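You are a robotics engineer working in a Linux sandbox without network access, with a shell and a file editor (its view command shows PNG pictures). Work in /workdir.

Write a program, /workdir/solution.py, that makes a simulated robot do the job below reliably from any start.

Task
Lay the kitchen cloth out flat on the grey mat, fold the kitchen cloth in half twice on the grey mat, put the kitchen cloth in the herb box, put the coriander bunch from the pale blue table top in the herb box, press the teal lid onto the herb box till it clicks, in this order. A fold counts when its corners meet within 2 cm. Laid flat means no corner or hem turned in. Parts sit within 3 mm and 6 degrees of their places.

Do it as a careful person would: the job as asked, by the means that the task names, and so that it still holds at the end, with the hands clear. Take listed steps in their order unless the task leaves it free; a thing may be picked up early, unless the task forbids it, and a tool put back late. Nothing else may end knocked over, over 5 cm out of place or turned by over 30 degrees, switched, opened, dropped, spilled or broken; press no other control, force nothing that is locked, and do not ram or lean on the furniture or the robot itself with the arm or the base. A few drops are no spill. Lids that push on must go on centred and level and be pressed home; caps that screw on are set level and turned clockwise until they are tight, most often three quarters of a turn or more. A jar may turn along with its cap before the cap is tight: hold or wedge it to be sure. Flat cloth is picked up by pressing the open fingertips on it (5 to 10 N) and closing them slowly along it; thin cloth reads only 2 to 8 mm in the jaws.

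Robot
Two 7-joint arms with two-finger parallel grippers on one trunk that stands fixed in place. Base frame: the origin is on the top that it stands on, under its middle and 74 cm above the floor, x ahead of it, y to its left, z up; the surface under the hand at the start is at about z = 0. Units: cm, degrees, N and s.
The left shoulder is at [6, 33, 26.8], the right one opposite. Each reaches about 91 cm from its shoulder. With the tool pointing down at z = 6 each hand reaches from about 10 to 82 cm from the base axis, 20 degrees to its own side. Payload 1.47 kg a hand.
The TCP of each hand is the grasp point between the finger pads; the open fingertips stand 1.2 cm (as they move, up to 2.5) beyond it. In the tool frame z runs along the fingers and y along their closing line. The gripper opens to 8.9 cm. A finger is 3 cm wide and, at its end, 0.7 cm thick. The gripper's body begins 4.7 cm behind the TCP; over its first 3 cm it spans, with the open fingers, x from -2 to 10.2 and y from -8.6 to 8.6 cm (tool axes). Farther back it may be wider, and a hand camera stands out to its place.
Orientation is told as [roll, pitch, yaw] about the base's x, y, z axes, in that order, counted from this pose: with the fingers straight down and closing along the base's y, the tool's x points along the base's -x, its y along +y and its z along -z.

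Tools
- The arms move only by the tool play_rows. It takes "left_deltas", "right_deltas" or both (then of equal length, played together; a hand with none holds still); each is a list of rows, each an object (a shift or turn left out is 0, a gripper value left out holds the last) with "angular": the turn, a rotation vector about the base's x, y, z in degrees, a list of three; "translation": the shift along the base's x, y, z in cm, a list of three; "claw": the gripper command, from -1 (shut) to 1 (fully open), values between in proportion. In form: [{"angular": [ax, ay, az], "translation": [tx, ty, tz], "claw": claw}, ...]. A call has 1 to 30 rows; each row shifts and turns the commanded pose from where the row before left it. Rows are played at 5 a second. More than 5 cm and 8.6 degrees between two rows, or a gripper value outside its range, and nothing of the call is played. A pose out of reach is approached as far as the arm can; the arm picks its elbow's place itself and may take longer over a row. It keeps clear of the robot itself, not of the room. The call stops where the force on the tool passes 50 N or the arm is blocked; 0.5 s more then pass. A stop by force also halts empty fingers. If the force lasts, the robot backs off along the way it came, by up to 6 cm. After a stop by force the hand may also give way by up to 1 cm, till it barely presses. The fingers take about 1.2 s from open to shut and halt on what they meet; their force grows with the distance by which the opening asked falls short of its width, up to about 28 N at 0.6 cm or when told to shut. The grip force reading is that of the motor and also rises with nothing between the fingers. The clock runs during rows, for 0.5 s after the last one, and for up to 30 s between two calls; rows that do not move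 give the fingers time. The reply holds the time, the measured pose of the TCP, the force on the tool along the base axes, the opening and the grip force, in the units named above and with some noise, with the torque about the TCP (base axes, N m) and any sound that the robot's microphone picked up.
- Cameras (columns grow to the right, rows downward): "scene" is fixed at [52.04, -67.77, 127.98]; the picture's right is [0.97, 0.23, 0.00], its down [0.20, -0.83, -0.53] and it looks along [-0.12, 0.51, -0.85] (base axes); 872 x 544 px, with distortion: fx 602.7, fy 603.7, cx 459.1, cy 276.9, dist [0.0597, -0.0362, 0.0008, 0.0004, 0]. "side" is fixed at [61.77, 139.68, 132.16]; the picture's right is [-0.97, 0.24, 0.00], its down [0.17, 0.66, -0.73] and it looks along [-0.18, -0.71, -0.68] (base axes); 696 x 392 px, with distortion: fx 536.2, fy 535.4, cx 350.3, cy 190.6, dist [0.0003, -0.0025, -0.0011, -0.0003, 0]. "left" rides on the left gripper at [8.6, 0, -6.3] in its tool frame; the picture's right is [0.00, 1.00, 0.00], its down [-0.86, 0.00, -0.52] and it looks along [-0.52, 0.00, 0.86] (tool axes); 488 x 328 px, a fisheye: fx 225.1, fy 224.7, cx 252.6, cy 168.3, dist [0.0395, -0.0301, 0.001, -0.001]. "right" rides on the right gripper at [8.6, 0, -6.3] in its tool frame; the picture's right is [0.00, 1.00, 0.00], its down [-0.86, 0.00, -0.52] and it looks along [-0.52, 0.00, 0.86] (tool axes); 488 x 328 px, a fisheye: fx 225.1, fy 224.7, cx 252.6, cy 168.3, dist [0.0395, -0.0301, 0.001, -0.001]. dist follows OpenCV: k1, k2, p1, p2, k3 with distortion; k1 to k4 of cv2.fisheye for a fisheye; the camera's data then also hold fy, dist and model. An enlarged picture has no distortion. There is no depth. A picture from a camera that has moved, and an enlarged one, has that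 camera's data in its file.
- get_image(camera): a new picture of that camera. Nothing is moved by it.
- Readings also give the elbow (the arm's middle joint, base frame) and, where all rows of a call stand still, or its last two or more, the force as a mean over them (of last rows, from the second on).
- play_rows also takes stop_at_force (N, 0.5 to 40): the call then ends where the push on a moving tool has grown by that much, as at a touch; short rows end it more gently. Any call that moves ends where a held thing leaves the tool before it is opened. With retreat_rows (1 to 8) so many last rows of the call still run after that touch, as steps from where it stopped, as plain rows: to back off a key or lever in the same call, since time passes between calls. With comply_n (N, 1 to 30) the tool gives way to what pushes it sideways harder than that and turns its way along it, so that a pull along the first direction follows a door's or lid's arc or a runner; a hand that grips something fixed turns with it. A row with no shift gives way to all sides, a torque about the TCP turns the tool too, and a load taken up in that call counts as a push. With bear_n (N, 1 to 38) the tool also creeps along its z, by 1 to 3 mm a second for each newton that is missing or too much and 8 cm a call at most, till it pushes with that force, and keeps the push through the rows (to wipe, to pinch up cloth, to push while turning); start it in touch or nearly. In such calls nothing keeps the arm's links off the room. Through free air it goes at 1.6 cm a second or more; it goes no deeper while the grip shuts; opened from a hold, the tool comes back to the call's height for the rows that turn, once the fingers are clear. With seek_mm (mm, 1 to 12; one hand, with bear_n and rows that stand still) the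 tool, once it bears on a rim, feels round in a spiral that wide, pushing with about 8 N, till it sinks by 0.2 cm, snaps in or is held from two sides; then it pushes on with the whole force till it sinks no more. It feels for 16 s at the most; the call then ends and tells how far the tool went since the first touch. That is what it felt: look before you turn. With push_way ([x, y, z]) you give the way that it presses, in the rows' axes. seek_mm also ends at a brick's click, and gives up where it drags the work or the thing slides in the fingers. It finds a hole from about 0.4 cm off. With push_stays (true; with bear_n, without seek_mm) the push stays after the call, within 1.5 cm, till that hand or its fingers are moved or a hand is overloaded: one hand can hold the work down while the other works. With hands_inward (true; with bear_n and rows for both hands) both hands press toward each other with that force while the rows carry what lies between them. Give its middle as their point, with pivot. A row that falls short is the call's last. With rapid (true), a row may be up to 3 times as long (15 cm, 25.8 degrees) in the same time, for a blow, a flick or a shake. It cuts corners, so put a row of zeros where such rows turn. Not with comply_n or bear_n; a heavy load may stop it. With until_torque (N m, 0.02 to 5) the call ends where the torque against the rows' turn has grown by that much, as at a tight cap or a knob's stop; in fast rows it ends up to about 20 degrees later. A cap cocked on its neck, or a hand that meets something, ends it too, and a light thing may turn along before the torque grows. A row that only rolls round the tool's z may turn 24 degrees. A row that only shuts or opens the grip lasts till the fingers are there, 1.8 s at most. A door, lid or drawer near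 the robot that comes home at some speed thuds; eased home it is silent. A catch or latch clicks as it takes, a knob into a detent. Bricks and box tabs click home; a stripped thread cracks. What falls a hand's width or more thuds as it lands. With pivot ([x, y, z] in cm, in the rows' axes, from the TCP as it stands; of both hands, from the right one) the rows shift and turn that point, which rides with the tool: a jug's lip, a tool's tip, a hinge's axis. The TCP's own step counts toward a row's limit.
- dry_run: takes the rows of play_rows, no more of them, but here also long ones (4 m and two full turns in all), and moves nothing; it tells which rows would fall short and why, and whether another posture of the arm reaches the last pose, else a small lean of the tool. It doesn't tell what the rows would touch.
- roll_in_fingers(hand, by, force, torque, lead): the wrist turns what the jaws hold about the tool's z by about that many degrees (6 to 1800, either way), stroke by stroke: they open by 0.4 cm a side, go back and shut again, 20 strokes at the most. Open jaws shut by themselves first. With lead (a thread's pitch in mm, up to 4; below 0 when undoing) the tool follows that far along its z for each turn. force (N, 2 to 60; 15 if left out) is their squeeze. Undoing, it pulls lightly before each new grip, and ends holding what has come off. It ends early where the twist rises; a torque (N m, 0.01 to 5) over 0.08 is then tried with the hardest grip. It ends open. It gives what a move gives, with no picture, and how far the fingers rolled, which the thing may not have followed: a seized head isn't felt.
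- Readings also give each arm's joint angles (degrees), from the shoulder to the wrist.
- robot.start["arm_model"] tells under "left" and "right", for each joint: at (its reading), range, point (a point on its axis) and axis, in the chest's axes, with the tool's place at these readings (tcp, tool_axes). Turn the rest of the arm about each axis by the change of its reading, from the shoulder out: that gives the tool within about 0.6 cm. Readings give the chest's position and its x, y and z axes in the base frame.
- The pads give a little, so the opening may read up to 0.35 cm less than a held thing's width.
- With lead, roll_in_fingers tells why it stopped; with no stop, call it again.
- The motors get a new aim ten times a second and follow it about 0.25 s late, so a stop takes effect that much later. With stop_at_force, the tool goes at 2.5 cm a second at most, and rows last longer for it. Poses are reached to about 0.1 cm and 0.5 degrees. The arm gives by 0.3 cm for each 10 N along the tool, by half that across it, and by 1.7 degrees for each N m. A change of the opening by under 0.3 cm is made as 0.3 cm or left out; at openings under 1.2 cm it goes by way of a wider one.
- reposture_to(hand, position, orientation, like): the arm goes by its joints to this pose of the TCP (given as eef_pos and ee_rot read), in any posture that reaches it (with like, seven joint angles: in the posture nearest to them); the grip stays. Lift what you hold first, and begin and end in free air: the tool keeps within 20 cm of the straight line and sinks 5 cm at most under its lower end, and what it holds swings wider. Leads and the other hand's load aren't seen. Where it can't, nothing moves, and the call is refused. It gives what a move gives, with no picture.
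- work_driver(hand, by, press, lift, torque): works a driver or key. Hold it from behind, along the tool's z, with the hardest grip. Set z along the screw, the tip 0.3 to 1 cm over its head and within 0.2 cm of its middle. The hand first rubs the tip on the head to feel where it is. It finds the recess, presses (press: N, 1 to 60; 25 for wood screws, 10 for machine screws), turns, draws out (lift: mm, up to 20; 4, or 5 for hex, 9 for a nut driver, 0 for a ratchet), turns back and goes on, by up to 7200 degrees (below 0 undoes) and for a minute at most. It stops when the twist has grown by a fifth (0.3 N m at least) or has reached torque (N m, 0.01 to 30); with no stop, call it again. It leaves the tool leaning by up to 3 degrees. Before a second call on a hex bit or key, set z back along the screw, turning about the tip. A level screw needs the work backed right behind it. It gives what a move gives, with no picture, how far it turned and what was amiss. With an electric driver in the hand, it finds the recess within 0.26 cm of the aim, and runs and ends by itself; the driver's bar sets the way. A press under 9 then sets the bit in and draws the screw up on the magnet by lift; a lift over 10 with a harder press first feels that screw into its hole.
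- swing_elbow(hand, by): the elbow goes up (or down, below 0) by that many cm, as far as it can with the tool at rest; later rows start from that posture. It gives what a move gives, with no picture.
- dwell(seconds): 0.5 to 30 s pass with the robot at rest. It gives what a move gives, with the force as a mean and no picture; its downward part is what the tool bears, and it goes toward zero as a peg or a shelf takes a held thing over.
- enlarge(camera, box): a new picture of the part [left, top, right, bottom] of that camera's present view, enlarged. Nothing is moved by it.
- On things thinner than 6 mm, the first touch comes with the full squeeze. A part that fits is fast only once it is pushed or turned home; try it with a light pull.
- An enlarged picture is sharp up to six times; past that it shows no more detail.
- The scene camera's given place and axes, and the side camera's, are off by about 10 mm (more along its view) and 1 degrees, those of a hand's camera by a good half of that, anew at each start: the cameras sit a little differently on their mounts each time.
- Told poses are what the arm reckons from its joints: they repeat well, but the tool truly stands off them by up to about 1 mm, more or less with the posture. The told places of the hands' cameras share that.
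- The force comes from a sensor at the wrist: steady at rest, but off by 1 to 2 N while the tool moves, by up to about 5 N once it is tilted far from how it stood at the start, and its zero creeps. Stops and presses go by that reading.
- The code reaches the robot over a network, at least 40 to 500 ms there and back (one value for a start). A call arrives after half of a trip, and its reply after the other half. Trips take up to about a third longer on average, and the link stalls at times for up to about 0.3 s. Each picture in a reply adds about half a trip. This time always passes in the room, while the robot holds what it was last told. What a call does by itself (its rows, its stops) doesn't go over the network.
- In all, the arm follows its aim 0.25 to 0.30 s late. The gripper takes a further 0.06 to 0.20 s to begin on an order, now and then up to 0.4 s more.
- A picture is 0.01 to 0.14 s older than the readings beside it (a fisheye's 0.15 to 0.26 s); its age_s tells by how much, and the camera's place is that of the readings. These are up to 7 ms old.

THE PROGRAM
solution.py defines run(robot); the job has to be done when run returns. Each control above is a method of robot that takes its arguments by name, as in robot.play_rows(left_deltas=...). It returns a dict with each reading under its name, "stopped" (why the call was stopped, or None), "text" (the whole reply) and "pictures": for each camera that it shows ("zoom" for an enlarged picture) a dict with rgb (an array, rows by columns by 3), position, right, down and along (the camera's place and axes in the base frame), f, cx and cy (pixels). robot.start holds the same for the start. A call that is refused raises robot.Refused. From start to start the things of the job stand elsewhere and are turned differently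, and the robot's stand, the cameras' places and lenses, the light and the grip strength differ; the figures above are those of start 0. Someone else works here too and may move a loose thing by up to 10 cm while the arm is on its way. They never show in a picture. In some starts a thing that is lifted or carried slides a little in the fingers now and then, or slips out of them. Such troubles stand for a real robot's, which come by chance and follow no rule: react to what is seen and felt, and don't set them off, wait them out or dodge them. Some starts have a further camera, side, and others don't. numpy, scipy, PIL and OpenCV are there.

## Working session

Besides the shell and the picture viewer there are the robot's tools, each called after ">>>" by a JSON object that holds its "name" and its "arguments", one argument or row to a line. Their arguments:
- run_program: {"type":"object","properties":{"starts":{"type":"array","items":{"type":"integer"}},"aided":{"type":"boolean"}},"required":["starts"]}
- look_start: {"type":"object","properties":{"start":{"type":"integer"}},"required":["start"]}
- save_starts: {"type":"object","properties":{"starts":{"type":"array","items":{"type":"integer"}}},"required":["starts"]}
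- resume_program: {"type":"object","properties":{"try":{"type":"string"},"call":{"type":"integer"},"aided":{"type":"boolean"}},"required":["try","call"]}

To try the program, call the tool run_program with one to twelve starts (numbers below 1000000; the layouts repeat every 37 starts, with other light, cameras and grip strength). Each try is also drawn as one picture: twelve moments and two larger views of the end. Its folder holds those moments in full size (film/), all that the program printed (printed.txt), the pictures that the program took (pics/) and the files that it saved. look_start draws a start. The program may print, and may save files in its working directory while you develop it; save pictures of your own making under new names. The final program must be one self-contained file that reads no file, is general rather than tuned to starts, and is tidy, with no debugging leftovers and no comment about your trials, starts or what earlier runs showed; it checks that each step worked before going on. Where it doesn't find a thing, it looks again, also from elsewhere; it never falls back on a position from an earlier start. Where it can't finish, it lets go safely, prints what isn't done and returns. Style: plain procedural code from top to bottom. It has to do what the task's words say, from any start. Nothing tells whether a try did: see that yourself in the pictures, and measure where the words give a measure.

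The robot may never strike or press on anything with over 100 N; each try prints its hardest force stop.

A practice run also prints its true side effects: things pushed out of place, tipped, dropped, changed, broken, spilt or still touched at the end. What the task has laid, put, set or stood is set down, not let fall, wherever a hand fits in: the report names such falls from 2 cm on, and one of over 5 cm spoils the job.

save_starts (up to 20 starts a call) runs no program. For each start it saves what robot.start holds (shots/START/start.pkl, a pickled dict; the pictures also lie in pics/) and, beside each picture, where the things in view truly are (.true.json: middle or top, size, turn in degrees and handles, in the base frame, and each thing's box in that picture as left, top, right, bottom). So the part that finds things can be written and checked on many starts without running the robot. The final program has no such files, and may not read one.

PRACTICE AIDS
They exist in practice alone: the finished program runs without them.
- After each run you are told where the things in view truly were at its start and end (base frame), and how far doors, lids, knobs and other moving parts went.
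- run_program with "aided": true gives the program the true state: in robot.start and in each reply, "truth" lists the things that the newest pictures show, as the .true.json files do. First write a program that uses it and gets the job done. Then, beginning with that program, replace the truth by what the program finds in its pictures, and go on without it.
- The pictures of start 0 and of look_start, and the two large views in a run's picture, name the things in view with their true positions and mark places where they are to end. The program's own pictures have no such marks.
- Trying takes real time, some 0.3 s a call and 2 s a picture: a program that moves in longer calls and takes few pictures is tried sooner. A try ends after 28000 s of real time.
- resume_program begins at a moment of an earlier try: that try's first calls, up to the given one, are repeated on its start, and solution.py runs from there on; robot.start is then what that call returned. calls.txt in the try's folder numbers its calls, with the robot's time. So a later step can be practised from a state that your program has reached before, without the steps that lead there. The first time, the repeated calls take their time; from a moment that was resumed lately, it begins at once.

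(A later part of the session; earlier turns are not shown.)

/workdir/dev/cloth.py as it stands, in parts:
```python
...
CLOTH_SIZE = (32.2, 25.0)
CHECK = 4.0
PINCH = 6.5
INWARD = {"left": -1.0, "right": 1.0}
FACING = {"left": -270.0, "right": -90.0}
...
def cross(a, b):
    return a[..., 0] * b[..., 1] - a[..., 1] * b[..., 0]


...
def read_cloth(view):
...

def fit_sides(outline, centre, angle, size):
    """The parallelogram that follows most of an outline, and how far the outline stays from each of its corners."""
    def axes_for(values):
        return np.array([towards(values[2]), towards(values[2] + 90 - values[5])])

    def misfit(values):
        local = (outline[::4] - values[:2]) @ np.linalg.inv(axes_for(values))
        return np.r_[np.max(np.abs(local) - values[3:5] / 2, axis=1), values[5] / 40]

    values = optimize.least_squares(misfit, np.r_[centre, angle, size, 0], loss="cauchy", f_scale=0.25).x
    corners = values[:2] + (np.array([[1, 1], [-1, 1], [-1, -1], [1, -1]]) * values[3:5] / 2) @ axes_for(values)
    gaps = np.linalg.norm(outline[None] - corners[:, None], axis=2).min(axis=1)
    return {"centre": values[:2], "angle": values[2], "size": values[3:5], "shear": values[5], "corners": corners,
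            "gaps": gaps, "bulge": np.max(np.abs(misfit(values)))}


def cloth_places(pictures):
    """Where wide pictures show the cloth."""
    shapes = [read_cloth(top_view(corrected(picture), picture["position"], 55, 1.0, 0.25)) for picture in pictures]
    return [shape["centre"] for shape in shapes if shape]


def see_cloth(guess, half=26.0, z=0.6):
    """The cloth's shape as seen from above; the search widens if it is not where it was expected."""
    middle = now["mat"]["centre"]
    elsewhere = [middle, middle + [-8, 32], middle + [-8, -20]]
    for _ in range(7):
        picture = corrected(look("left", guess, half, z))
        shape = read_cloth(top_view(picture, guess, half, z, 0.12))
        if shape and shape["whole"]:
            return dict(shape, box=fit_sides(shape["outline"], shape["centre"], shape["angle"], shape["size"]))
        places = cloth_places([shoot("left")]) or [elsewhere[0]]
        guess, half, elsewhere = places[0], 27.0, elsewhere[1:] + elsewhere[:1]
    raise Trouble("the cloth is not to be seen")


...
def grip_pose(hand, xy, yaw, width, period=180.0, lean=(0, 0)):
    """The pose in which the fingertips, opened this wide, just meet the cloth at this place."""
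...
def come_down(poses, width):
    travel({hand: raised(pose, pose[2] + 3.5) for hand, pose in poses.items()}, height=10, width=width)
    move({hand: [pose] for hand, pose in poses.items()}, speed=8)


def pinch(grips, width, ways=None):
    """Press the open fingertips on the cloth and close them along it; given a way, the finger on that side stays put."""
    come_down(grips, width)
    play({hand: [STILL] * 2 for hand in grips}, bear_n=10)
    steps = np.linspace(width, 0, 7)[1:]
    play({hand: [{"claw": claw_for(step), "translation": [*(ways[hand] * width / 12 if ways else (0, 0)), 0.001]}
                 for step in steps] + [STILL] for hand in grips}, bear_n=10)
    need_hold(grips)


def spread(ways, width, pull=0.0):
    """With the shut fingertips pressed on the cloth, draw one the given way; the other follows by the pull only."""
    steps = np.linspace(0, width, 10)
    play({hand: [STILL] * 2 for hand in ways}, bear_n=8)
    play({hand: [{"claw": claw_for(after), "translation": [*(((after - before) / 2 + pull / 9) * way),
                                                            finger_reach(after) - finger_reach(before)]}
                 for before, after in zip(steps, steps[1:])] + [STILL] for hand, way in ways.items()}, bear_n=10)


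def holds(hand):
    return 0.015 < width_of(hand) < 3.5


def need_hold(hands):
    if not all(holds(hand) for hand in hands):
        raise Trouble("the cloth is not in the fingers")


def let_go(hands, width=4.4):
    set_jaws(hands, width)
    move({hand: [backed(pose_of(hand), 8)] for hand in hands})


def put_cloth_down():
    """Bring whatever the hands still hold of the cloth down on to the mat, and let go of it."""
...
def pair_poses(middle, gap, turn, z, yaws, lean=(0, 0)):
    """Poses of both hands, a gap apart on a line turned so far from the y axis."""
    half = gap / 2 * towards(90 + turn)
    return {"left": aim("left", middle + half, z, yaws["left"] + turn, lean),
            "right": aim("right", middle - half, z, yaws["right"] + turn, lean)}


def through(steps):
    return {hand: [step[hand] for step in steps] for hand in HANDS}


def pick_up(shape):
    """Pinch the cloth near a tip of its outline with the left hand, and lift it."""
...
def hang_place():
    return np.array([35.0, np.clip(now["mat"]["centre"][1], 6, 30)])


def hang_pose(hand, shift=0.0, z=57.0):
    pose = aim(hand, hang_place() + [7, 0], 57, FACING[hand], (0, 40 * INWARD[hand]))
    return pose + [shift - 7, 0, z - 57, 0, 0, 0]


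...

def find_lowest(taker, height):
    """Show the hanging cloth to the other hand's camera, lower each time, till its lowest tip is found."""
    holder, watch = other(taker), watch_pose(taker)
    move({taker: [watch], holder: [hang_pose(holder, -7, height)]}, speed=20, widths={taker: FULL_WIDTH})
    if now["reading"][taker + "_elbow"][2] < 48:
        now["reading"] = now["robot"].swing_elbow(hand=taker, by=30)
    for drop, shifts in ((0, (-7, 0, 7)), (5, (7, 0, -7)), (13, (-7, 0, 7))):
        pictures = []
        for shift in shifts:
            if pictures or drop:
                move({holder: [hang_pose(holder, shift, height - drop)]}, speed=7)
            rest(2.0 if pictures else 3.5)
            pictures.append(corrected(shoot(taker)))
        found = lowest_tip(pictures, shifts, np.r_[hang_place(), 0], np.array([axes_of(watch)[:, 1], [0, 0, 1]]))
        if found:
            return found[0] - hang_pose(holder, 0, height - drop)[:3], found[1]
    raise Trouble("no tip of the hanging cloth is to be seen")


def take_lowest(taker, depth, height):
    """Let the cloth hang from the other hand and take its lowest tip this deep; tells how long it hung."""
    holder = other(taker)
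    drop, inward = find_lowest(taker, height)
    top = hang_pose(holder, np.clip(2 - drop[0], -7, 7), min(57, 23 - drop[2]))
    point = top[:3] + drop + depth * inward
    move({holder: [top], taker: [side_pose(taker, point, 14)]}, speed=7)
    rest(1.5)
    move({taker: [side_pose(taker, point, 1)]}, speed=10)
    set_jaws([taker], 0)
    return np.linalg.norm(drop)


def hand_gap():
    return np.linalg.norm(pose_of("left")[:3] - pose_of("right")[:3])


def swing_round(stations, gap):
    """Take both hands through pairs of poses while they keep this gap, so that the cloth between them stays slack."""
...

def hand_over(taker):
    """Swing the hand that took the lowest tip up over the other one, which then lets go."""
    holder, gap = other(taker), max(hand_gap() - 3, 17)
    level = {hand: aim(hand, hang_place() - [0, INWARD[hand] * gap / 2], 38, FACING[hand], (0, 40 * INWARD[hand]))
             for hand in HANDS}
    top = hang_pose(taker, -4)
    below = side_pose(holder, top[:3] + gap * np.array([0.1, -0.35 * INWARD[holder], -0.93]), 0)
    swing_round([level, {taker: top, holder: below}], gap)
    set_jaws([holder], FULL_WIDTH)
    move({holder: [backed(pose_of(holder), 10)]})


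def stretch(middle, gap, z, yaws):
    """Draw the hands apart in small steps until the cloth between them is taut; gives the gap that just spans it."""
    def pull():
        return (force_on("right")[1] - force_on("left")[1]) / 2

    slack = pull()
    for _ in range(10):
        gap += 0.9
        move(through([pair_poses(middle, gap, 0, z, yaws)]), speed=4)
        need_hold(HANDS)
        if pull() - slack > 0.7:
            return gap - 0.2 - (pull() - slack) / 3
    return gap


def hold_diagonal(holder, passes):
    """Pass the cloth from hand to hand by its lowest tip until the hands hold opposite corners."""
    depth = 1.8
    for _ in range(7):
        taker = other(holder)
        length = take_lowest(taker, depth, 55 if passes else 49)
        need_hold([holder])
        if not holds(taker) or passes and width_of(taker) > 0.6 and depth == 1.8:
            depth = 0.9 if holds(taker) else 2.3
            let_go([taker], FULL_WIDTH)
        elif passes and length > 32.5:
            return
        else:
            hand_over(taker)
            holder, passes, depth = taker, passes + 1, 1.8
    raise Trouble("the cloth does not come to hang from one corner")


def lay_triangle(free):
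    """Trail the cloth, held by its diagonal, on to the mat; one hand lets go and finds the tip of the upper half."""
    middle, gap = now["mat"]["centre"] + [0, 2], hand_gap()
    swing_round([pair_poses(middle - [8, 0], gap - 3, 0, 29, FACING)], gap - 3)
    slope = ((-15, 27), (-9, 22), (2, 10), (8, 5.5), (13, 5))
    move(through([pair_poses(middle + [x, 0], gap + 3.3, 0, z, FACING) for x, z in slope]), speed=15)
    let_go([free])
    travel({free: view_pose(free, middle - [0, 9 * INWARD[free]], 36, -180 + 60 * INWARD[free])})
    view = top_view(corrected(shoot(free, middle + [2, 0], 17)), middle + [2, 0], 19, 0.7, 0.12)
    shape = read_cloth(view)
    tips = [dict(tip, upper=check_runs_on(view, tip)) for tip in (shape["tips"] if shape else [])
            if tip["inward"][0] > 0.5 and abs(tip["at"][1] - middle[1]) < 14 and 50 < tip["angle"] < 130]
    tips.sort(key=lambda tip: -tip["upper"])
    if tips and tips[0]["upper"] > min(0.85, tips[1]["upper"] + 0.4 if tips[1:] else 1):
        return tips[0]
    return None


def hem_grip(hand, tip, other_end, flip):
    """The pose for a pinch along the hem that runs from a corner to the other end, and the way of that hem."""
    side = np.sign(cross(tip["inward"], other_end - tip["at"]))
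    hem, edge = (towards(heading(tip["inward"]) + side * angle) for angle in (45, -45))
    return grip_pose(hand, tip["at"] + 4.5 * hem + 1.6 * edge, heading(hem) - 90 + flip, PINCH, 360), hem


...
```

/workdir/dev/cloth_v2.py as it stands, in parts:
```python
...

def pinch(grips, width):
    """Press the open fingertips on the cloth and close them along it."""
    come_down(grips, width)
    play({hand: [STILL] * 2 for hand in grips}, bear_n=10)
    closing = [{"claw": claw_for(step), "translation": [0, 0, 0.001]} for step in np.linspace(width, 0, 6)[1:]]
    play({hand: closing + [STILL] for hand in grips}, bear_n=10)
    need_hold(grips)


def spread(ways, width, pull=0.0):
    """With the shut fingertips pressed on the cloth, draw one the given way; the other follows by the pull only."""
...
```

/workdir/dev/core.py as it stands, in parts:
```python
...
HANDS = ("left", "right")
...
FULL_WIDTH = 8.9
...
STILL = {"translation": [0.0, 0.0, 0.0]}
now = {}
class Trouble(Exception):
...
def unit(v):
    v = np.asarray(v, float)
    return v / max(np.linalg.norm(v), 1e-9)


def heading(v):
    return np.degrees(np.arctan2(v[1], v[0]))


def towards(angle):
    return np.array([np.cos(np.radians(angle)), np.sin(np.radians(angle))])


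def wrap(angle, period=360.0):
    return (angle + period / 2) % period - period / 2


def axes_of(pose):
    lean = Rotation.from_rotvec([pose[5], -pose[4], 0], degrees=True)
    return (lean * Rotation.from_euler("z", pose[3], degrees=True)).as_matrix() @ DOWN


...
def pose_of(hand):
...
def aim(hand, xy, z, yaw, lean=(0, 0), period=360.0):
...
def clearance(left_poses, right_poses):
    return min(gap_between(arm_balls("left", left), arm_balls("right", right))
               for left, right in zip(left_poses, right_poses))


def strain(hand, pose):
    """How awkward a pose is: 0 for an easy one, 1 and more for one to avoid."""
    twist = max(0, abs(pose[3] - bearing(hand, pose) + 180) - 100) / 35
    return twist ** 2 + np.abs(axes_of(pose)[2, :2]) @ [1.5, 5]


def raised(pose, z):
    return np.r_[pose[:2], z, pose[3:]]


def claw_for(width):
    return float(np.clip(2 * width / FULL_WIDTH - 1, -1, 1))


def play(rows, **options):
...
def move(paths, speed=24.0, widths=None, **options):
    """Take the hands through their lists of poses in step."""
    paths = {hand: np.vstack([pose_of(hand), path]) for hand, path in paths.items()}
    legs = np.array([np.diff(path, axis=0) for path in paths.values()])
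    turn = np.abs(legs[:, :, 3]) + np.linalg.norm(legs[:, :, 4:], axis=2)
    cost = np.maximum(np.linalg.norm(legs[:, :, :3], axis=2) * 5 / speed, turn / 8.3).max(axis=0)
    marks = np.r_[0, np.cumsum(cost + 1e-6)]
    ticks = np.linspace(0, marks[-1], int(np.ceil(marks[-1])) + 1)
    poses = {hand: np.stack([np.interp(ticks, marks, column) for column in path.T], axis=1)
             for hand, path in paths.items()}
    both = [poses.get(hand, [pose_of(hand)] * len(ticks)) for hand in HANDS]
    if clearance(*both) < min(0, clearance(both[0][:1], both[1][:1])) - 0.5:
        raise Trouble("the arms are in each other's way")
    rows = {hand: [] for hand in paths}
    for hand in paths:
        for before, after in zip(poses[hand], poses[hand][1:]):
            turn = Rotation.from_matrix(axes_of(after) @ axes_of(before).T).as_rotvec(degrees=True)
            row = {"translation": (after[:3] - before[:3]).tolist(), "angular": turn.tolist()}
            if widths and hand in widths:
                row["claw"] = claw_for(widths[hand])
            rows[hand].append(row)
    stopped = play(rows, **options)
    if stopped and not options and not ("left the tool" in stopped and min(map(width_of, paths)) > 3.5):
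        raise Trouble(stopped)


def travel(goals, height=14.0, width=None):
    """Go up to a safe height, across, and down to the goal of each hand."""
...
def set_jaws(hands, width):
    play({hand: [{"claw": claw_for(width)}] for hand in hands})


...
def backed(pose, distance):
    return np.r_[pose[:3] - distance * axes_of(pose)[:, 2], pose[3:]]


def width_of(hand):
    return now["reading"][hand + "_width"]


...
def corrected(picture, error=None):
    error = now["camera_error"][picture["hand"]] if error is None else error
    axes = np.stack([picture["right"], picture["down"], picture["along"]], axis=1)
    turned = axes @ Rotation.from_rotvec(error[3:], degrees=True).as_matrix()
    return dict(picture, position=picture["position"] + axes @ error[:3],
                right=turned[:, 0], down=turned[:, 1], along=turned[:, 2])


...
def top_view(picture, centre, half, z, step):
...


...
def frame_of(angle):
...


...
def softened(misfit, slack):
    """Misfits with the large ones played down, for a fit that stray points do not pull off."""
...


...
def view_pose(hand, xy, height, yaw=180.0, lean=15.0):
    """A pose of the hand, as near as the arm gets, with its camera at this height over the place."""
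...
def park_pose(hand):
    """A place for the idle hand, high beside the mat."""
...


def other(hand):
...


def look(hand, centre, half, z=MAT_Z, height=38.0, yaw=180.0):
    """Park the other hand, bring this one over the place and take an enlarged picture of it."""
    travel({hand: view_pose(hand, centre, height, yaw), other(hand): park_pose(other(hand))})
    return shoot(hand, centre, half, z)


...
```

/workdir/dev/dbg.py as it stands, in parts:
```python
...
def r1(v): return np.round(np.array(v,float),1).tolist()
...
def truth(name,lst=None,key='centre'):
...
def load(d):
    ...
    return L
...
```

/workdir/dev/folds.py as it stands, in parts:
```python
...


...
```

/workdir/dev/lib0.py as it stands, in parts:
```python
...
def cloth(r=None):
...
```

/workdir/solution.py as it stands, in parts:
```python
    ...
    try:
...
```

View /tmp/m.png

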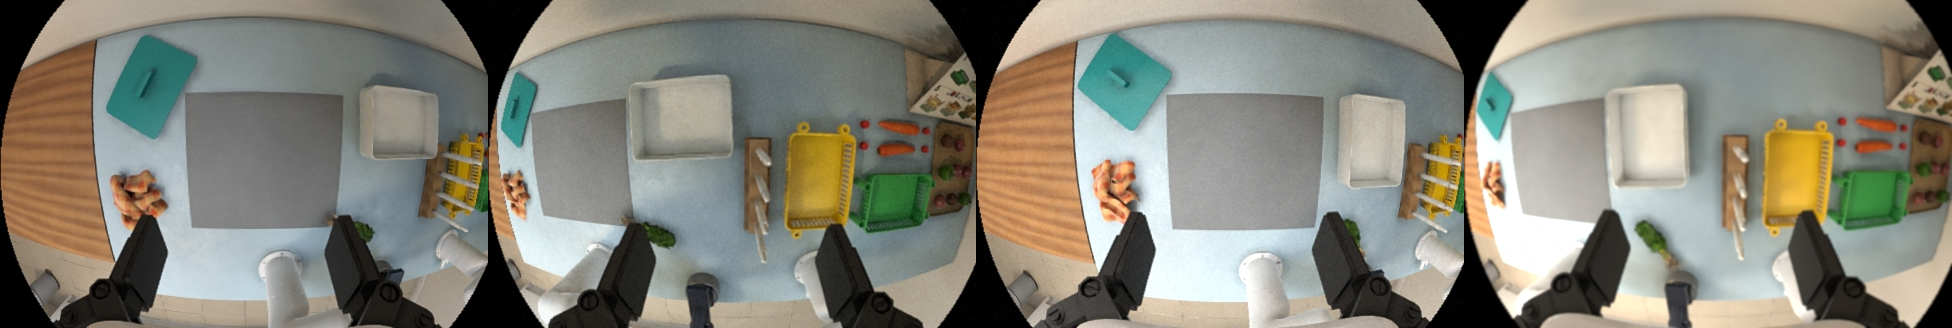

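```bash
cd /workdir; cp dev/cloth.py dev/cloth_v3.py; python - <<'E'
import re
def between(s,a,b,new):
    i=s.index(a); j=s.index(b,i) if b else len(s); return s[:i]+new+s[j:]
s=open('dev/core.py').read()
s=s.replace('''    paths = {hand: np.vstack([pose_of(hand), path]) for hand, path in paths.items()}
''','''    count = max(map(len, paths.values()))
    paths = {hand: np.vstack([pose_of(hand), *path, *[path[-1]] * (count - len(path))]) for hand, path in paths.items()}
''')
s=s.replace('''    travel({hand: view_pose(hand, centre, height, yaw), other(hand): park_pose(other(hand))})
''','''    goals = {other(hand): park_pose(other(hand)), hand: view_pose(hand, centre, height, yaw)}
    try:
        travel(goals, width=FULL_WIDTH)
    except Trouble:
        for name, goal in goals.items():
            travel({name: goal})
''')
open('dev/core.py','w').write(s)

s=open('dev/cloth.py').read()
s=between(s,'def fit_sides','def see_cloth','''def fit_sides(outline, centre, angle, size):
    """The four straight sides that follow most of an outline, and how far the outline stays from each corner."""
    def misfit(values, stiffness):
        corners = values.reshape(4, 2)
        sides = np.roll(corners, -1, axis=0) - corners
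        ways = sides / np.linalg.norm(sides, axis=1, keepdims=True)
        outside = cross(outline[::4, None] - corners, ways).max(axis=1)
        return np.r_[softened(outside, 0.25), stiffness * (sides[0] + sides[2]), 0.1 * stiffness * sides[0] @ ways[1]]

    corners = centre + (np.array([[1, 1], [-1, 1], [-1, -1], [1, -1]]) * size / 2) @ frame_of(angle)
    for stiffness in (3.0, 0.2):
        corners = optimize.least_squares(misfit, corners.ravel(), args=(stiffness,)).x.reshape(4, 2)
    long, short = corners[[0, 3]].mean(axis=0) - corners[1:3].mean(axis=0), corners[:2].mean(axis=0) - corners[2:].mean(axis=0)
    return {"centre": corners.mean(axis=0), "angle": heading(long), "size": np.linalg.norm([long, short], axis=1),
            "corners": corners, "diagonals": np.linalg.norm(corners[:2] - corners[2:], axis=1),
            "gaps": np.linalg.norm(outline[None] - corners[:, None], axis=2).min(axis=1),
            "bulge": np.abs(misfit(corners.ravel(), 0)).max()}


def cloth_places(pictures):
    """Where wide pictures show the cloth."""
    shapes = [read_cloth(top_view(corrected(picture), now["mat"]["centre"] + [0, 12], 42, 1.0, 0.25)) for picture in pictures]
    return [shape["centre"] for shape in shapes if shape and shape["area"] > 60]


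''')
s=s.replace('elsewhere = [middle, middle + [-8, 32], middle + [-8, -20]]','elsewhere = [middle + [-8, 32], middle, middle + [8, 30], middle + [-6, -12]]')
s=between(s,'def pinch(','def spread','''def pinch(grips, width):
    """Press the open fingertips on the cloth and close them along it."""
    come_down(grips, width)
    play({hand: [STILL] * 2 for hand in grips}, bear_n=10)
    rows = [{"claw": claw_for(step), "translation": [0, 0, 0.001]} for step in np.linspace(width, 0, 7)[1:]]
    play(dict.fromkeys(grips, rows + [STILL]), bear_n=10)
    need_hold(grips)


''')
s=s.replace('''def hang_pose(hand, shift=0.0, z=57.0):
    pose = aim(hand, hang_place() + [7, 0], 57, FACING[hand], (0, 40 * INWARD[hand]))
''','''def hang_pose(hand, shift=0.0, z=57.0, twist=0.0):
    pose = aim(hand, hang_place() + [7, 0], 57, FACING[hand] - INWARD[hand] * twist, (0, 40 * INWARD[hand]))
''')
s=s.replace('def find_lowest(taker, height):','def find_lowest(taker, height, twist):')
s=s.replace('hang_pose(holder, -7, height)','hang_pose(holder, -7, height, twist)').replace('hang_pose(holder, shift, height - drop)','hang_pose(holder, shift, height - drop, twist)')
s=s.replace('def take_lowest(taker, depth, height):','def take_lowest(taker, depth, height, twist):').replace('find_lowest(taker, height)\n','find_lowest(taker, height, twist)\n').replace('min(57, 23 - drop[2]))','min(57, 23 - drop[2]), twist)')
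s=between(s,'def hand_over','def stretch','''def hand_over(taker):
    """Swing the hand that took the lowest tip up beside the other one, which then lets the cloth fall straight."""
    holder, gap = other(taker), max(hand_gap() - 3, 21)
    level = {hand: aim(hand, hang_place() - [0, INWARD[hand] * gap / 2], 42, FACING[hand], (0, 40 * INWARD[hand]))
             for hand in HANDS}
    top = hang_pose(taker, -3, 56)
    beside = aim(holder, top[:2] - [0, INWARD[holder] * 0.9 * gap], 56 - 0.43 * gap, FACING[holder], (0, 35 * INWARD[holder]))
    swing_round([level, {taker: top, holder: beside}], gap)
    set_jaws([holder], FULL_WIDTH)
    move({holder: [backed(pose_of(holder), 8)]})


''')
s=between(s,'def hold_diagonal','def lay_triangle','''def hold_diagonal(holder, passes):
    """Pass the cloth from hand to hand by its lowest tip until the hands hold opposite corners."""
    depth, misses = 1.8, 0
    while misses < 3 and passes < 5:
        taker = other(holder)
        length = take_lowest(taker, depth, 55 if passes else 49, (0, 50, -25)[misses])
        need_hold([holder])
        if not holds(taker) or passes and width_of(taker) > 0.6 and not misses:
            depth, misses = 0.9 if holds(taker) else 2.3, misses + 1
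            let_go([taker], FULL_WIDTH)
        elif passes and length > 32.5:
            return
        else:
            hand_over(taker)
            holder, passes, depth, misses = taker, passes + 1, 1.8, 0
    raise Trouble("the cloth does not come to hang from one corner")


''')
s=between(s,'def hem_grip',None,'''def corner_grips(hand, tip):
    """The two poses, half a turn apart, for a pinch along the diagonal at a corner."""
    return [grip_pose(hand, tip["at"] + 4.6 * tip["inward"], heading(tip["inward"]) + turn, PINCH, 360) for turn in (90, -90)]


def plan_lay(grips, pinching, way):
    """How to hang the cloth from a long edge and trail it over the mat, this way along x; some grips are yet to be made."""
    middle, line = now["mat"]["centre"], grips["left"][:2] - grips["right"][:2]
    centre, turn = grips["right"][:2] + line / 2, wrap(heading(line) - 90)
    middle = middle + [0, sum(INWARD[hand] * 1.5 for hand in pinching)]
    gap = min(np.linalg.norm(line) - 1.5, CLOTH_SIZE[0] - 4 - 3 * len(pinching))
    start, end = middle + [1.5 - 20.5 * way, 0], middle + [8.5 * way, 0]
    yaws = {hand: grips[hand][3] - turn * (hand in pinching) for hand in HANDS}
    lift = [{hand: aim(hand, centre + share * (start - centre) - INWARD[hand] * gap / 2 * towards(90 + turn * (1 - share)),
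                       z, yaws[hand] + (1 - share) * (grips[hand][3] - yaws[hand]), (1 - share) * grips[hand][4:])
             for hand in HANDS} for share, z in ((0.05, 10), (0.3, 18), (0.5, 23), (0.75, 26), (1, 27))]
    paths = through([grips, *lift, pair_poses(end, gap, 0, 3, yaws)])
    cost = abs(turn) / 150 + sum(strain(hand, path[0]) + 0.5 * strain(hand, path[-1]) for hand, path in paths.items())
    jump = max(np.abs(np.diff(path, axis=0)[:, 3]).max() for path in paths.values())
    if jump > 120 or clearance(*paths.values()) < 0:
        cost = np.inf
    return {"grips": {hand: grips[hand] for hand in pinching}, "lift": lift, "yaws": yaws, "start": start, "end": end,
            "gap": gap, "cost": cost}


def lay_cloth(plan):
    """Pinch up, hang and trail the cloth; the fingers open along the pinched corners, which smooths them out again."""
    start, end, yaws = plan["start"], plan["end"], plan["yaws"]
    way = unit(end - start)
    pinch(plan["grips"], PINCH)
    move(through(plan["lift"]), speed=15)
    gap = stretch(start, plan["gap"], 27, yaws)
    slope = ((start + 5 * way, 22), (end - 7 * way, 7), (end - 3 * way, 4.6))
    steps = [pair_poses(place, gap, 0, z, yaws) for place, z in slope]
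    landings = {hand: grip_pose(hand, end - [0, INWARD[hand] * gap / 2], yaws[hand], 0, 360) for hand in HANDS}
    move(through(steps + [landings]), speed=15)
    closing = {hand: unit(axes_of(landings[hand])[:2, 1]) for hand in plan["grips"]}
    spread({hand: line * np.sign(line @ (way - [0, INWARD[hand]])) for hand, line in closing.items()}, PINCH + 1)
    let_go(HANDS, PINCH + 1)


def open_out(shape):
    """Get the corners of a long edge of the heap into the hands, by way of its diagonal, and lay it out from them."""
    pick_up(shape)
    holder, passes, free = "left", 0, "left"
    for _ in range(5):
        hold_diagonal(holder, passes)
        tip = lay_triangle(free)
        holder, passes, held = other(free), 1, pose_of(other(free))
        if tip and (tip["at"][1] - now["mat"]["centre"][1] - 2) * INWARD[free] < 0:
            plan = min((plan_lay({holder: held, free: grip}, [free], -1) for grip in corner_grips(free, tip)),
                       key=lambda plan: plan["cost"])
            if plan["cost"] < 8:
                return lay_cloth(plan)
        move({holder: [raised(held, 22), aim(holder, (held[:2] + 2 * hang_place()) / 3, 46, held[3])], free: [park_pose(free)]})
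        if tip:
            free = holder
    raise Trouble("no corner of the cloth comes to lie bare")


def best_edge(shape):
    """The best plan to lay the cloth anew, with the same face up, from the bare corners of a long edge; None if there is none."""
    best, most = None, 0.0
    for tips, way in itertools.product(itertools.permutations(shape["tips"], 2), (-1, 1)):
        line = tips[0]["at"] - tips[1]["at"]
        clean = min(0.4, *(tip["clean"] for tip in tips))
        slant = max(abs(wrap(heading(tip["inward"]) - heading(line) - way * angle)) for tip, angle in zip(tips, (135, 45)))
        if abs(np.linalg.norm(line) - CLOTH_SIZE[0] + 1) > 2.5 or slant > 25 or clean < 0.08:
            continue
        for grips in itertools.product(*map(corner_grips, HANDS, tips)):
            plan = plan_lay(dict(zip(HANDS, grips)), HANDS, way)
            merit = clean / (1 + plan["cost"] / 2)
            if plan["cost"] < 6 and merit > most:
                best, most = plan, merit
    return best


def lies_open(shape, slack):
    """Whether the cloth lies spread out on the mat, with its long side along y and its size right within the slack."""
    box, mat = shape["box"], now["mat"]
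    inside = np.abs((box["corners"] - mat["centre"]) @ frame_of(mat["angle"]).T) < mat["size"] / 2 + 0.3
    return (np.all(np.abs(box["size"] - CLOTH_SIZE) < slack) and shape["area"] > np.prod(np.subtract(CLOTH_SIZE, slack))
            and inside.all() and abs(wrap(box["angle"] - 90, 180)) < 15)


def pull_corners(box, first):
    """Smooth two opposite corners outward, and draw the diagonal between them out to its length."""
    corners = dict(zip(HANDS, sorted(box["corners"][first::2], key=lambda corner: -corner[1])))
    frame = frame_of(box["angle"])
    ways = {hand: unit(np.sign((corner - box["centre"]) @ frame.T) @ frame) for hand, corner in corners.items()}
    come_down({hand: grip_pose(hand, corners[hand] - 6 * way, heading(way) - 90, 0) for hand, way in ways.items()}, 0)
    spread(ways, 6.0, np.clip(DIAGONAL + 0.2 - box["diagonals"][first], 0, 3.5) / 2)
    let_go(HANDS, 6.0)


def flatten(guess):
    """Work the cloth out until it lies flat and square on the mat; gives its shape."""
    lays = pulls = 0
    for _ in range(24):
        shape = see_cloth(guess)
        box, guess = shape["box"], now["mat"]["centre"]
        faults = DIAGONAL - box["diagonals"] + np.maximum(box["gaps"][:2], box["gaps"][2:])
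        if lies_open(shape, 0.8) and box["gaps"].max() < 1.0 and np.ptp(box["diagonals"]) < 0.5 + 0.15 * pulls:
            return shape
        try:
            if lies_open(shape, 2.6) and box["gaps"].max() < 5 and pulls < 5:
                pulls += 1
                pull_corners(box, faults.argmax())
                continue
            plan = best_edge(shape) if lays < 2 else None
            lays, pulls = lays + 1 if plan else 0, 0
            lay_cloth(plan) if plan else open_out(shape)
        except Trouble:
            put_cloth_down()
    raise Trouble("the cloth does not come to lie flat")
''')
s=s.replace('CHECK = 4.0\n','DIAGONAL = 41.3\nCHECK = 4.0\n')
open('dev/cloth.py','w').write(s)
E
cat > dev/quad.py <<'E'
import sys; sys.path.insert(0,'/workdir/dev')
from drive import *
import glob
for d in sorted(sum([glob.glob(f'/workdir/runs/{q}_start*') for q in sys.argv[1].split('+')],[])):
    for e in load(d):
        c=truth('kitchen cloth',e['truth'] or [])
        if not c or c['lies_open']<.8 or e['camera']!='left' or 'model' in e['pic'] and e['pic']['model']=='fisheye': continue
        now['camera_error']=e['err']; p=corrected(dict(e['pic'],hand='left')); sh=read_cloth(top_view(p,c['centre'],26,.6,.12))
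        if not sh or not sh['whole']: continue
        b=fit_sides(sh['outline'],sh['centre'],sh['angle'],sh['size']); o=np.array(c['own_corners'])[:,:2]
        o=o[[np.linalg.norm(o-k,axis=1).argmin() for k in b['corners']]]
        print(d[-11:],e['n'],c['lies_open'],'A%.0f'%sh['area'],r1(b['size']),'diag',r1(b['diagonals']),r1(np.linalg.norm(o[:2]-o[2:],axis=1)),'gaps',r1(b['gaps']),'err',r1(np.linalg.norm(o-b['corners'],axis=1)),'b%.1f'%b['bulge'])
E
python dev/quad.py 095+096
```

```text
095_start10 235 0.93 A774 [31.9, 24.8] diag [39.5, 41.2] [36.1, 41.4] gaps [0.2, 0.2, 3.7, 0.1] err [0.4, 0.1, 4.0, 0.5] b0.5
095_start10 248 0.98 A819 [32.2, 25.2] diag [40.2, 41.6] [40.1, 41.7] gaps [0.2, 0.0, 0.1, 0.1] err [0.2, 0.3, 0.4, 0.4] b0.2
095_start15 73 0.91 A770 [30.3, 25.3] diag [40.0, 39.0] [38.9, 38.8] gaps [0.3, 0.7, 1.4, 0.5] err [0.2, 1.7, 1.3, 0.1] b0.5
095_start15 87 0.94 A801 [31.5, 25.4] diag [39.9, 41.1] [39.0, 39.9] gaps [1.5, 0.6, 0.4, 0.7] err [1.6, 0.7, 0.3, 0.8] b0.5
095_start15 95 0.97 A824 [32.3, 25.5] diag [41.0, 41.2] [40.5, 40.4] gaps [1.2, 0.4, 0.3, 0.5] err [1.3, 0.5, 0.1, 0.4] b0.4
095_start15 103 0.98 A830 [32.5, 25.4] diag [41.5, 40.9] [41.3, 40.3] gaps [0.4, 0.3, 0.3, 0.4] err [0.3, 0.4, 0.1, 0.3] b0.3
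095_start19 72 0.91 A769 [30.1, 25.5] diag [40.7, 38.2] [39.1, 37.6] gaps [1.9, 0.4, 0.4, 0.1] err [2.0, 0.6, 0.5, 1.3] b0.5
095_start19 85 0.92 A778 [32.7, 23.8] diag [38.4, 42.3] [38.5, 40.6] gaps [0.1, 0.9, 0.4, 0.3] err [0.8, 0.9, 0.4, 1.0] b0.4
095_start19 100 0.82 A702 [32.6, 21.3] diag [37.1, 40.7] [33.8, 39.6] gaps [0.3, 1.2, 0.4, 0.4] err [3.0, 2.1, 0.3, 1.0] b0.5
095_start19 113 0.81 A687 [32.6, 20.6] diag [36.5, 40.4] [33.1, 39.3] gaps [0.3, 1.5, 0.3, 0.3] err [3.5, 3.0, 0.3, 0.8] b0.5
095_start19 346 0.91 A773 [32.3, 23.9] diag [38.7, 41.5] [38.3, 39.1] gaps [0.1, 1.2, 0.3, 0.9] err [0.2, 1.4, 0.6, 1.5] b0.4
095_start19 360 0.95 A812 [31.8, 25.5] diag [41.0, 40.5] [40.1, 38.5] gaps [0.3, 0.6, 0.6, 0.8] err [0.4, 0.5, 0.6, 1.5] b0.4
095_start19 374 0.96 A818 [32.3, 25.5] diag [41.4, 40.9] [35.3, 39.4] gaps [2.9, 0.4, 0.7, 0.8] err [5.6, 0.2, 0.8, 1.4] b0.5
095_start19 387 0.96 A814 [31.8, 25.4] diag [41.5, 40.0] [40.9, 38.6] gaps [0.5, 0.3, 0.6, 0.8] err [0.2, 0.1, 0.7, 1.4] b0.3
095_start19 400 0.93 A795 [32.2, 25.1] diag [40.5, 41.1] [32.7, 38.9] gaps [3.7, 1.0, 0.4, 1.0] err [7.5, 0.9, 0.5, 1.5] b0.5
095_start28 88 0.9 A754 [29.9, 25.2] diag [39.2, 39.1] [33.6, 38.6] gaps [0.4, 0.3, 2.5, 0.4] err [0.3, 0.7, 5.3, 0.1] b0.5
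095_start28 102 0.85 A711 [28.9, 25.4] diag [40.6, 36.2] [33.4, 35.4] gaps [0.7, 1.0, 4.7, 0.4] err [0.6, 1.1, 7.0, 0.2] b0.6
095_start28 172 0.94 A784 [31.2, 25.4] diag [39.7, 40.7] [35.0, 40.3] gaps [2.8, 0.4, 1.1, 0.4] err [3.0, 0.2, 1.9, 0.3] b0.5
095_start28 242 0.92 A772 [32.4, 23.7] diag [39.6, 40.7] [39.8, 39.5] gaps [0.0, 1.5, 0.4, 0.4] err [0.6, 1.5, 0.3, 0.3] b0.5
095_start28 256 0.94 A786 [32.4, 24.6] diag [40.2, 41.2] [39.9, 36.9] gaps [0.5, 4.1, 0.2, 0.5] err [0.4, 4.7, 0.2, 0.2] b0.6
/095_start6 94 0.9 A754 [31.3, 24.0] diag [38.4, 40.3] [40.0, 38.6] gaps [0.1, 1.4, 0.7, 0.9] err [3.1, 1.5, 0.3, 0.6] b0.5
/095_start6 107 0.92 A780 [31.3, 25.0] diag [41.8, 38.2] [41.7, 36.7] gaps [0.3, 1.5, 0.3, 0.5] err [0.2, 1.4, 0.4, 0.2] b0.5
/095_start6 121 0.95 A797 [31.9, 25.2] diag [40.8, 40.5] [37.4, 39.1] gaps [2.1, 0.3, 0.2, 1.7] err [3.5, 0.3, 0.1, 1.5] b0.5
/095_start6 129 0.96 A812 [32.2, 25.2] diag [41.6, 40.1] [41.4, 39.1] gaps [0.5, 0.1, 0.2, 1.3] err [0.3, 0.1, 0.1, 1.1] b0.4
/095_start6 137 1.0 A842 [32.6, 25.6] diag [41.5, 41.5] [41.3, 41.2] gaps [0.5, 0.1, 0.2, 0.4] err [0.3, 0.1, 0.1, 0.2] b0.2
/095_start9 206 0.85 A723 [28.8, 25.5] diag [38.8, 38.1] [32.5, 37.7] gaps [4.3, 0.6, 0.5, 0.7] err [6.1, 0.3, 0.6, 2.2] b0.6
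096_start28 92 0.89 A758 [31.3, 24.1] diag [39.0, 40.0] [38.2, 35.9] gaps [0.5, 0.1, 0.2, 1.7] err [0.7, 0.2, 0.4, 4.3] b0.5
096_start28 100 0.93 A785 [31.9, 24.4] diag [38.6, 41.6] [38.5, 41.9] gaps [0.2, 0.1, 0.1, 0.1] err [0.7, 0.1, 0.2, 0.4] b0.3
096_start28 108 0.99 A829 [32.4, 25.4] diag [40.6, 41.7] [40.4, 41.9] gaps [0.1, 0.1, 0.0, 0.0] err [0.1, 0.1, 0.2, 0.3] b0.2
096_start28 124 0.93 A782 [30.7, 25.2] diag [39.5, 39.9] [38.7, 40.1] gaps [0.4, 1.5, 1.0, 0.5] err [0.4, 3.0, 1.4, 0.4] b0.5
096_start28 139 0.87 A742 [29.3, 25.4] diag [40.1, 37.4] [37.1, 33.6] gaps [1.4, 0.3, 0.4, 0.6] err [2.5, 6.3, 0.5, 0.4] b0.4
```

```bash
cd /workdir; cat runs/094_start2/solution.py; cat runs/094_start2/printed.txt; grep -v "^NOTE" runs/094_start2/log.txt | cut -c1-170 | tail -50; ls runs/094_start2/pics | tail
```

```text
import sys; sys.path.insert(0,'/workdir/dev')
from drive import *
def run(robot):
    m=resume(robot); v=variant(); W=45
    b=cloth.see_cloth(m)['box']; turn=wrap(b['angle']-90,180); h='left'
    at=b['centre']+(b['size'][1]/2-2.2)*towards(turn)
    g=grip_pose(h,at,-180+turn,4.4,360); cloth.pinch({h:g},4.4)
    way,t=towards(W),towards(W+90)
    def hold(a,z,lean=0): return aim('left',m+a*t+4.2*way,z,W-180,-lean*t)
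    def take(a,b,z,k): return aim('right',m+a*t+b*way,z,W-180+90*k,(88-50*k)*way)
    H=37; a0=-10
    move({h:[aim(h,at,14,-180+turn),aim(h,at*.5+.5*hold(a0,0)[:2],26,-160),hold(a0,H)]},speed=14)
    travel({'right':take(a0,-14,H-17,0)},width=8.9); rest(1.5)
    c=oc()-pose_of(h)[:3]; note('hang',r1(c[:,:2]@t),r1(c[:,:2]@way),r1(c[:,2]),'e',now['reading']['right_elbow'][2]); tag('w'); shoot('right')
    move({'right':[take(a0,-0.8,H-17,0)]},speed=10); set_jaws(['right'],0); note('w',width_of('right')); shoot('right')
    c=oc()-pose_of('right')[:3]; note('in',r1(c@axes_of(pose_of('right'))))
    L=15.2
    for s,zt,a,bb,k,ln in ((40,13,a0-3,-3,.5,0),(55,7,a0,-4,.9,10),(62,3.4,a0+3,-4.4,1,20),(88,3.4,a0+4,-4.4,1,35)):
        move({'right':[take(a,bb,zt,k)],'left':[hold(a+L*np.sin(np.radians(s)),zt+L*np.cos(np.radians(s)),ln)]},speed=10); note(r1(force_on('right')))
        if s in(55,88): peek('w',half=20)
    set_jaws(HANDS,2); move({h:[backed(pose_of(h),8)] for h in HANDS})
    tag('w'); cloth.see_cloth(m); note(spr(),r1(oc()-oc().mean(0)),tr()['top_z'],r1(S['shape']['box']['size']),r1(S['shape']['box']['centre']-m)); finish()
[0.51] p 0.83 hang [0.1, 0.6, 1.5, 2.8] [-5.4, -4.2, -5.7, -5.7] [-19.5, -20.0, -20.2, -18.6] e 43.1 w 0.4 in [[-3.1, 0.2, -0.5], [-3.7, 0.3, 1.0], [-3.8, -0.2, -0.2], [-2.6, -0.2, -0.7]] [1.3, -0.3, 1.0] [0.0, 3.4, 2.8] [0.0, 4.9, 5.0] [-0.3, 5.9, 2.8] [0.27] spread 2.9 2.6 [[0.0, 0.1, 0.4], [1.2, 0.5, 0.6], [0.0, -0.5, -0.3], [-1.3, -0.2, -0.6]] 1.7 [16.3, 12.9] [-0.8, -0.8] t 283.6 calls 24
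     cloth [[42.5, 10.7, 16.8], [43.0, 11.1, 16.6], [41.4, 11.0, 16.2], [40.7, 12.0, 17.7]] 0.1 top35.2
9 play_rows w107 t258.9 
     r n17 [33.6, 1.0, 20.1] [-4, 88, -139] F[2.1, -1.6, 0.7] w8.83 q[109, 50, -51, 164, 19, -94, 41] e43.19
     cloth [[42.4, 10.2, 17.0], [42.9, 11.4, 16.5], [41.3, 11.1, 16.3], [40.3, 12.0, 17.8]] 0.1 top35.2
10 dwell w120 t261.1 seconds=1.5
     cloth [[42.3, 10.2, 17.0], [42.8, 11.4, 16.5], [41.2, 11.0, 16.3], [40.2, 11.9, 17.9]] 0.1 top35.2
== w
11 get_image w123 right w
12 play_rows w137 t263.5 
     r n7 [42.9, 10.4, 20.1] [1, 88, -134] F[1.9, -1.3, 0.7] w8.83 q[100, 54, -53, 140, 12, -78, 39] e41.29
     cloth [[42.2, 10.2, 17.0], [42.8, 11.4, 16.5], [41.1, 11.0, 16.3], [40.2, 11.9, 17.9]] 0.1 top35.2
13 play_rows w153 t265.7 
     r n1 [42.9, 10.3, 20.1] [0, 88, -135] F[1.9, -1.2, 0.7] w0.4 q[100, 54, -53, 140, 12, -78, 39] e41.29
     cloth [[42.6, 9.8, 17.0], [43.7, 10.7, 16.3], [42.5, 10.2, 16.3], [42.2, 9.9, 17.5]] 0.08 top35.2
14 get_image w156 right w
15 play_rows w182 t269.2 
     l n9 [41.7, 18.6, 24.8] [0, 0, -135] F[-0.1, 0.0, -0.3] w0.4 q[-67, -60, 62, 126, 50, 92, 24] e43.4
     r n9 [43.5, 6.7, 13.0] [54, 39, -70] F[1.3, -0.3, 1.0] w0.4 q[106, 59, -71, 145, -20, -64, 16] e40.51
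     cloth [[44.1, 4.1, 11.4], [45.4, 4.6, 10.5], [44.2, 3.8, 10.7], [43.6, 4.4, 11.5]] 0.18 top23.4
16 play_rows w200 t271.2 
     l n7 [37.6, 22.6, 15.5] [10, 0, -136] F[1.2, -5.0, -2.6] w0.45 q[-55, -65, 62, 153, 65, 77, 12] e41.5
     r n7 [40.6, 8.2, 7.2] [43, 6, -51] F[0.0, 3.4, 2.8] w0.45 q[109, 62, -77, 135, -51, -53, 5] e39.71
     cloth [[42.4, 5.8, 7.3], [43.8, 6.3, 6.4], [42.8, 5.1, 6.8], [41.8, 5.7, 7.2]] 0.2 top14.2
== w
17 enlarge w211 scene w
18 play_rows w225 t273.6 
     l n4 [34.8, 25.4, 10.6] [19, 0, -135] F[1.1, -7.1, -3.1] w0.4 q[-38, -49, 54, 168, 71, 53, 4] e48.19
     r n4 [38.2, 10.2, 3.6] [38, 0, -45] F[0.0, 4.9, 5.0] w0.45 q[110, 64, -74, 130, -57, -49, 6] e38.22
     cloth [[40.2, 8.0, 4.0], [41.6, 8.4, 3.1], [40.8, 7.3, 3.6], [39.7, 7.8, 4.0]] 0.21 top9.4
19 play_rows w233 t275.0 
     l n4 [32.8, 27.3, 4.1] [21, -10, -137] F[2.4, -8.6, 2.1] w0.45 q[-44, -21, 51, 168, 73, 39, -12] e55.29
     r n4 [37.5, 10.6, 3.3] [38, -1, -45] F[-0.3, 5.9, 2.8] w0.45 q[112, 64, -74, 130, -58, -47, 7] e38.3
     cloth [[39.5, 8.4, 3.8], [40.9, 8.9, 2.9], [40.0, 7.8, 3.5], [38.9, 8.2, 3.9]] 0.22 top5.6
== w
20 enlarge w236 scene w
21 play_rows w246 t277.4 
     l n1 [33.0, 27.2, 4.0] [21, -10, -137] F[0.1, -0.5, 1.0] w2.03 q[-44, -21, 52, 168, 73, 39, -12] e55.41
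     r n1 [37.5, 10.8, 3.4] [38, -1, -45] F[0.9, -1.0, -0.2] w2.03 q[112, 64, -74, 130, -58, -47, 7] e38.3
     cloth [[38.8, 8.5, 4.1], [40.2, 8.8, 3.3], [38.8, 7.8, 3.6], [37.9, 8.4, 3.7]] 0.25 top4.1
22 play_rows w250 t278.5 
     l n2 [31.8, 30.6, 11.3] [20, -10, -136] F[0.2, -0.5, 0.7] w2.03 q[-44, -43, 36, 168, 55, 62, -4] e51.1
     r n2 [34.0, 6.8, 9.4] [38, 0, -45] F[1.0, -0.6, 0.0] w2.03 q[124, 56, -87, 141, -69, -47, 8] e43.17
     cloth [[38.5, 7.5, 1.4], [39.7, 7.9, 1.6], [38.5, 6.9, 0.7], [37.2, 7.2, 0.4]] 0.27 top1.7
== w
23 play_rows w256 t283.6 
     l n22 [29.8, 18.0, 29.9] [0, 15, -180] F[0.0, -0.9, 0.0] w2.03 q[-24, -72, 37, 146, 36, 84, -4] e39.9
     r n22 [36.0, -18.0, 33.0] [0, 0, 180] F[0.0, -0.5, -0.5] w2.03 q[93, 44, -111, 103, -139, -95, 159] e49.1
     cloth [[38.5, 7.5, 1.4], [39.7, 7.9, 1.6], [38.5, 6.9, 0.7], [37.2, 7.2, 0.4]] 0.27 top1.7
24 enlarge w259 left w
SEEN 2 area 216 [16.3, 12.9] gaps [0.5, 0.4, 0.1, 0.6] bulge 0.8 [35.6, 17.2] 143.6 sh-4.7 (0.27, 1.7, [[38.5, 7.5, 1.4], [39.7, 7.9, 1.6], [38.5, 6.9, 0.7], [37.2, 7.2, 
181_right.json
181_right.png
184_scene.json
184_scene.png
185_zoom.json
185_zoom.png
188_zoom.json
188_zoom.png
192_zoom.json
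192_zoom.png
```

```bash
cd /workdir; for s in 6 15 10; do grep -v "^NOTE" runs/095_start$s/log.txt | cut -c1-170 | tail -30 | grep -A3 -E "dwell|play" | tail -17; echo; done
```

```text
     r n9 [44.4, 3.6, 3.3] [-35, 0, -90] F[-1.4, 0.1, 0.4] w0.27 q[41, 50, -8, 78, 25, 84, -66] e41.9
     stops so far: 1
--
145 play_rows w944 t336.5 
     l n1 [44.2, 32.5, 3.3] [35, 0, 90] F[-0.2, 0.2, 0.1] w1.48 q[2, 29, -2, 113, 1, 73, -90] e50.0
     r n1 [44.4, 3.6, 3.3] [-35, 0, -90] F[-1.5, 0.2, 0.8] w1.48 q[41, 50, -8, 78, 25, 84, -66] e41.9
     stops so far: 1
--
146 play_rows w949 t337.7 
     l n2 [48.9, 32.5, 10.0] [34, 0, 90] F[0.2, 0.0, -0.1] w1.48 q[2, 29, -2, 99, 1, 86, -90] e49.79
     r n2 [48.9, 3.6, 9.9] [-35, 0, -90] F[-0.8, 0.5, 1.2] w1.48 q[36, 54, -8, 60, 23, 98, -63] e39.99
     stops so far: 1
--
147 play_rows w954 t341.9 
     l n18 [29.6, 17.9, 29.6] [0, 15, -180] F[0.0, 0.2, -0.2] w1.48 q[8, -56, 22, 149, 13, 71, 20] e47.1
     r n18 [36.0, -18.0, 32.9] [0, 0, 180] F[-0.5, 0.2, 0.1] w1.48 q[46, -29, -15, 126, -7, 82, 34] e54.91
     stops so far: 1

     cloth [[24.7, 22.0, 3.0], [25.8, 21.8, 2.7], [28.2, 54.1, 2.9], [26.3, 54.0, 2.6]] 0.14 top15.4
110 play_rows w655 t256.8 
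     l n9 [44.3, 52.4, 3.3] [35, 0, 90] F[0.1, 0.0, 0.2] w0.23 q[4, 38, -29, 104, 4, 74, -116] e47.0
     r n9 [43.8, 22.9, 3.6] [-25, 16, -94] F[-0.5, 0.7, -0.1] w0.23 q[32, 61, 26, 63, 7, 63, -47] e36.69
     cloth [[32.4, 22.3, 1.4], [32.6, 22.0, 1.1], [35.0, 54.1, 1.5], [31.8, 53.9, 0.4]] 0.47 top3.6
111 play_rows w659 t258.1 
     l n1 [44.3, 52.4, 3.3] [35, 0, 90] F[0.1, 0.0, 0.2] w1.52 q[4, 38, -29, 104, 4, 74, -116] e47.0
     r n1 [43.8, 22.9, 3.6] [-25, 16, -94] F[-0.8, 0.6, 0.1] w1.44 q[32, 61, 26, 63, 7, 63, -47] e36.69
     cloth [[32.3, 22.3, 1.4], [32.5, 22.0, 1.1], [34.5, 54.2, 0.8], [31.6, 53.8, 0.4]] 0.49 top2.6
112 play_rows w663 t259.4 
     l n2 [48.8, 52.4, 10.0] [35, 0, 90] F[-0.1, -0.2, 0.0] w1.52 q[3, 39, -28, 90, 3, 88, -116] e46.81
     r n2 [47.0, 20.6, 10.6] [-25, 16, -94] F[-0.2, 0.9, -0.2] w1.44 q[30, 58, 26, 58, 8, 73, -47] e38.59
     cloth [[32.3, 22.3, 1.4], [32.5, 22.0, 1.1], [34.5, 54.2, 0.8], [31.6, 53.8, 0.4]] 0.49 top2.3
113 play_rows w668 t264.6 
     l n18 [29.6, 38.1, 29.5] [0, 15, 180] F[-0.1, 0.1, 0.2] w1.52 q[1, -65, -11, 155, -8, 75, -3] e44.01
     r n18 [36.2, -10.0, 33.0] [0, 0, -180] F[-0.4, 0.6, 0.1] w1.44 q[18, -20, 16, 119, 6, 80, 32] e56.1
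     cloth [[32.3, 22.3, 1.4], [32.5, 22.0, 1.1], [34.5, 54.2, 0.8], [31.6, 53.8, 0.4]] 0.49 top2.3

     r n9 [44.1, -6.4, 3.3] [-35, 0, -90] F[0.3, 0.3, 0.0] w0.25 q[28, 39, 0, 96, 16, 78, -71] e46.3
     stops so far: 2, the hardest at 50 N
--
256 play_rows w1563 t531.1 
     l n1 [44.2, 22.1, 3.3] [35, 0, 90] F[-0.1, 0.4, -0.6] w1.43 q[40, 35, -31, 109, 22, 78, -94] e48.09
     r n1 [44.1, -6.4, 3.3] [-35, 0, -90] F[0.2, 0.3, 0.2] w1.43 q[28, 39, 0, 96, 16, 78, -71] e46.3
     stops so far: 2, the hardest at 50 N
--
257 play_rows w1565 t532.1 
     l n2 [48.8, 22.2, 9.8] [35, 0, 90] F[-0.4, 0.4, -1.2] w1.43 q[36, 36, -31, 95, 20, 90, -92] e47.89
     r n2 [48.7, -6.4, 9.8] [-35, 0, -90] F[0.6, 0.1, -0.6] w1.43 q[27, 41, -3, 81, 15, 91, -70] e45.5
     stops so far: 2, the hardest at 50 N
--
258 play_rows w1568 t536.3 
     l n18 [29.5, 7.8, 29.8] [0, 15, -180] F[0.3, 0.1, 0.1] w1.43 q[54, -34, 0, 139, -13, 66, 59] e53.89
     r n18 [36.1, -28.1, 33.1] [0, 0, 180] F[0.0, 0.1, 0.1] w1.43 q[21, -34, -8, 131, -5, 84, 15] e53.9
     stops so far: 2, the hardest at 50 N
```

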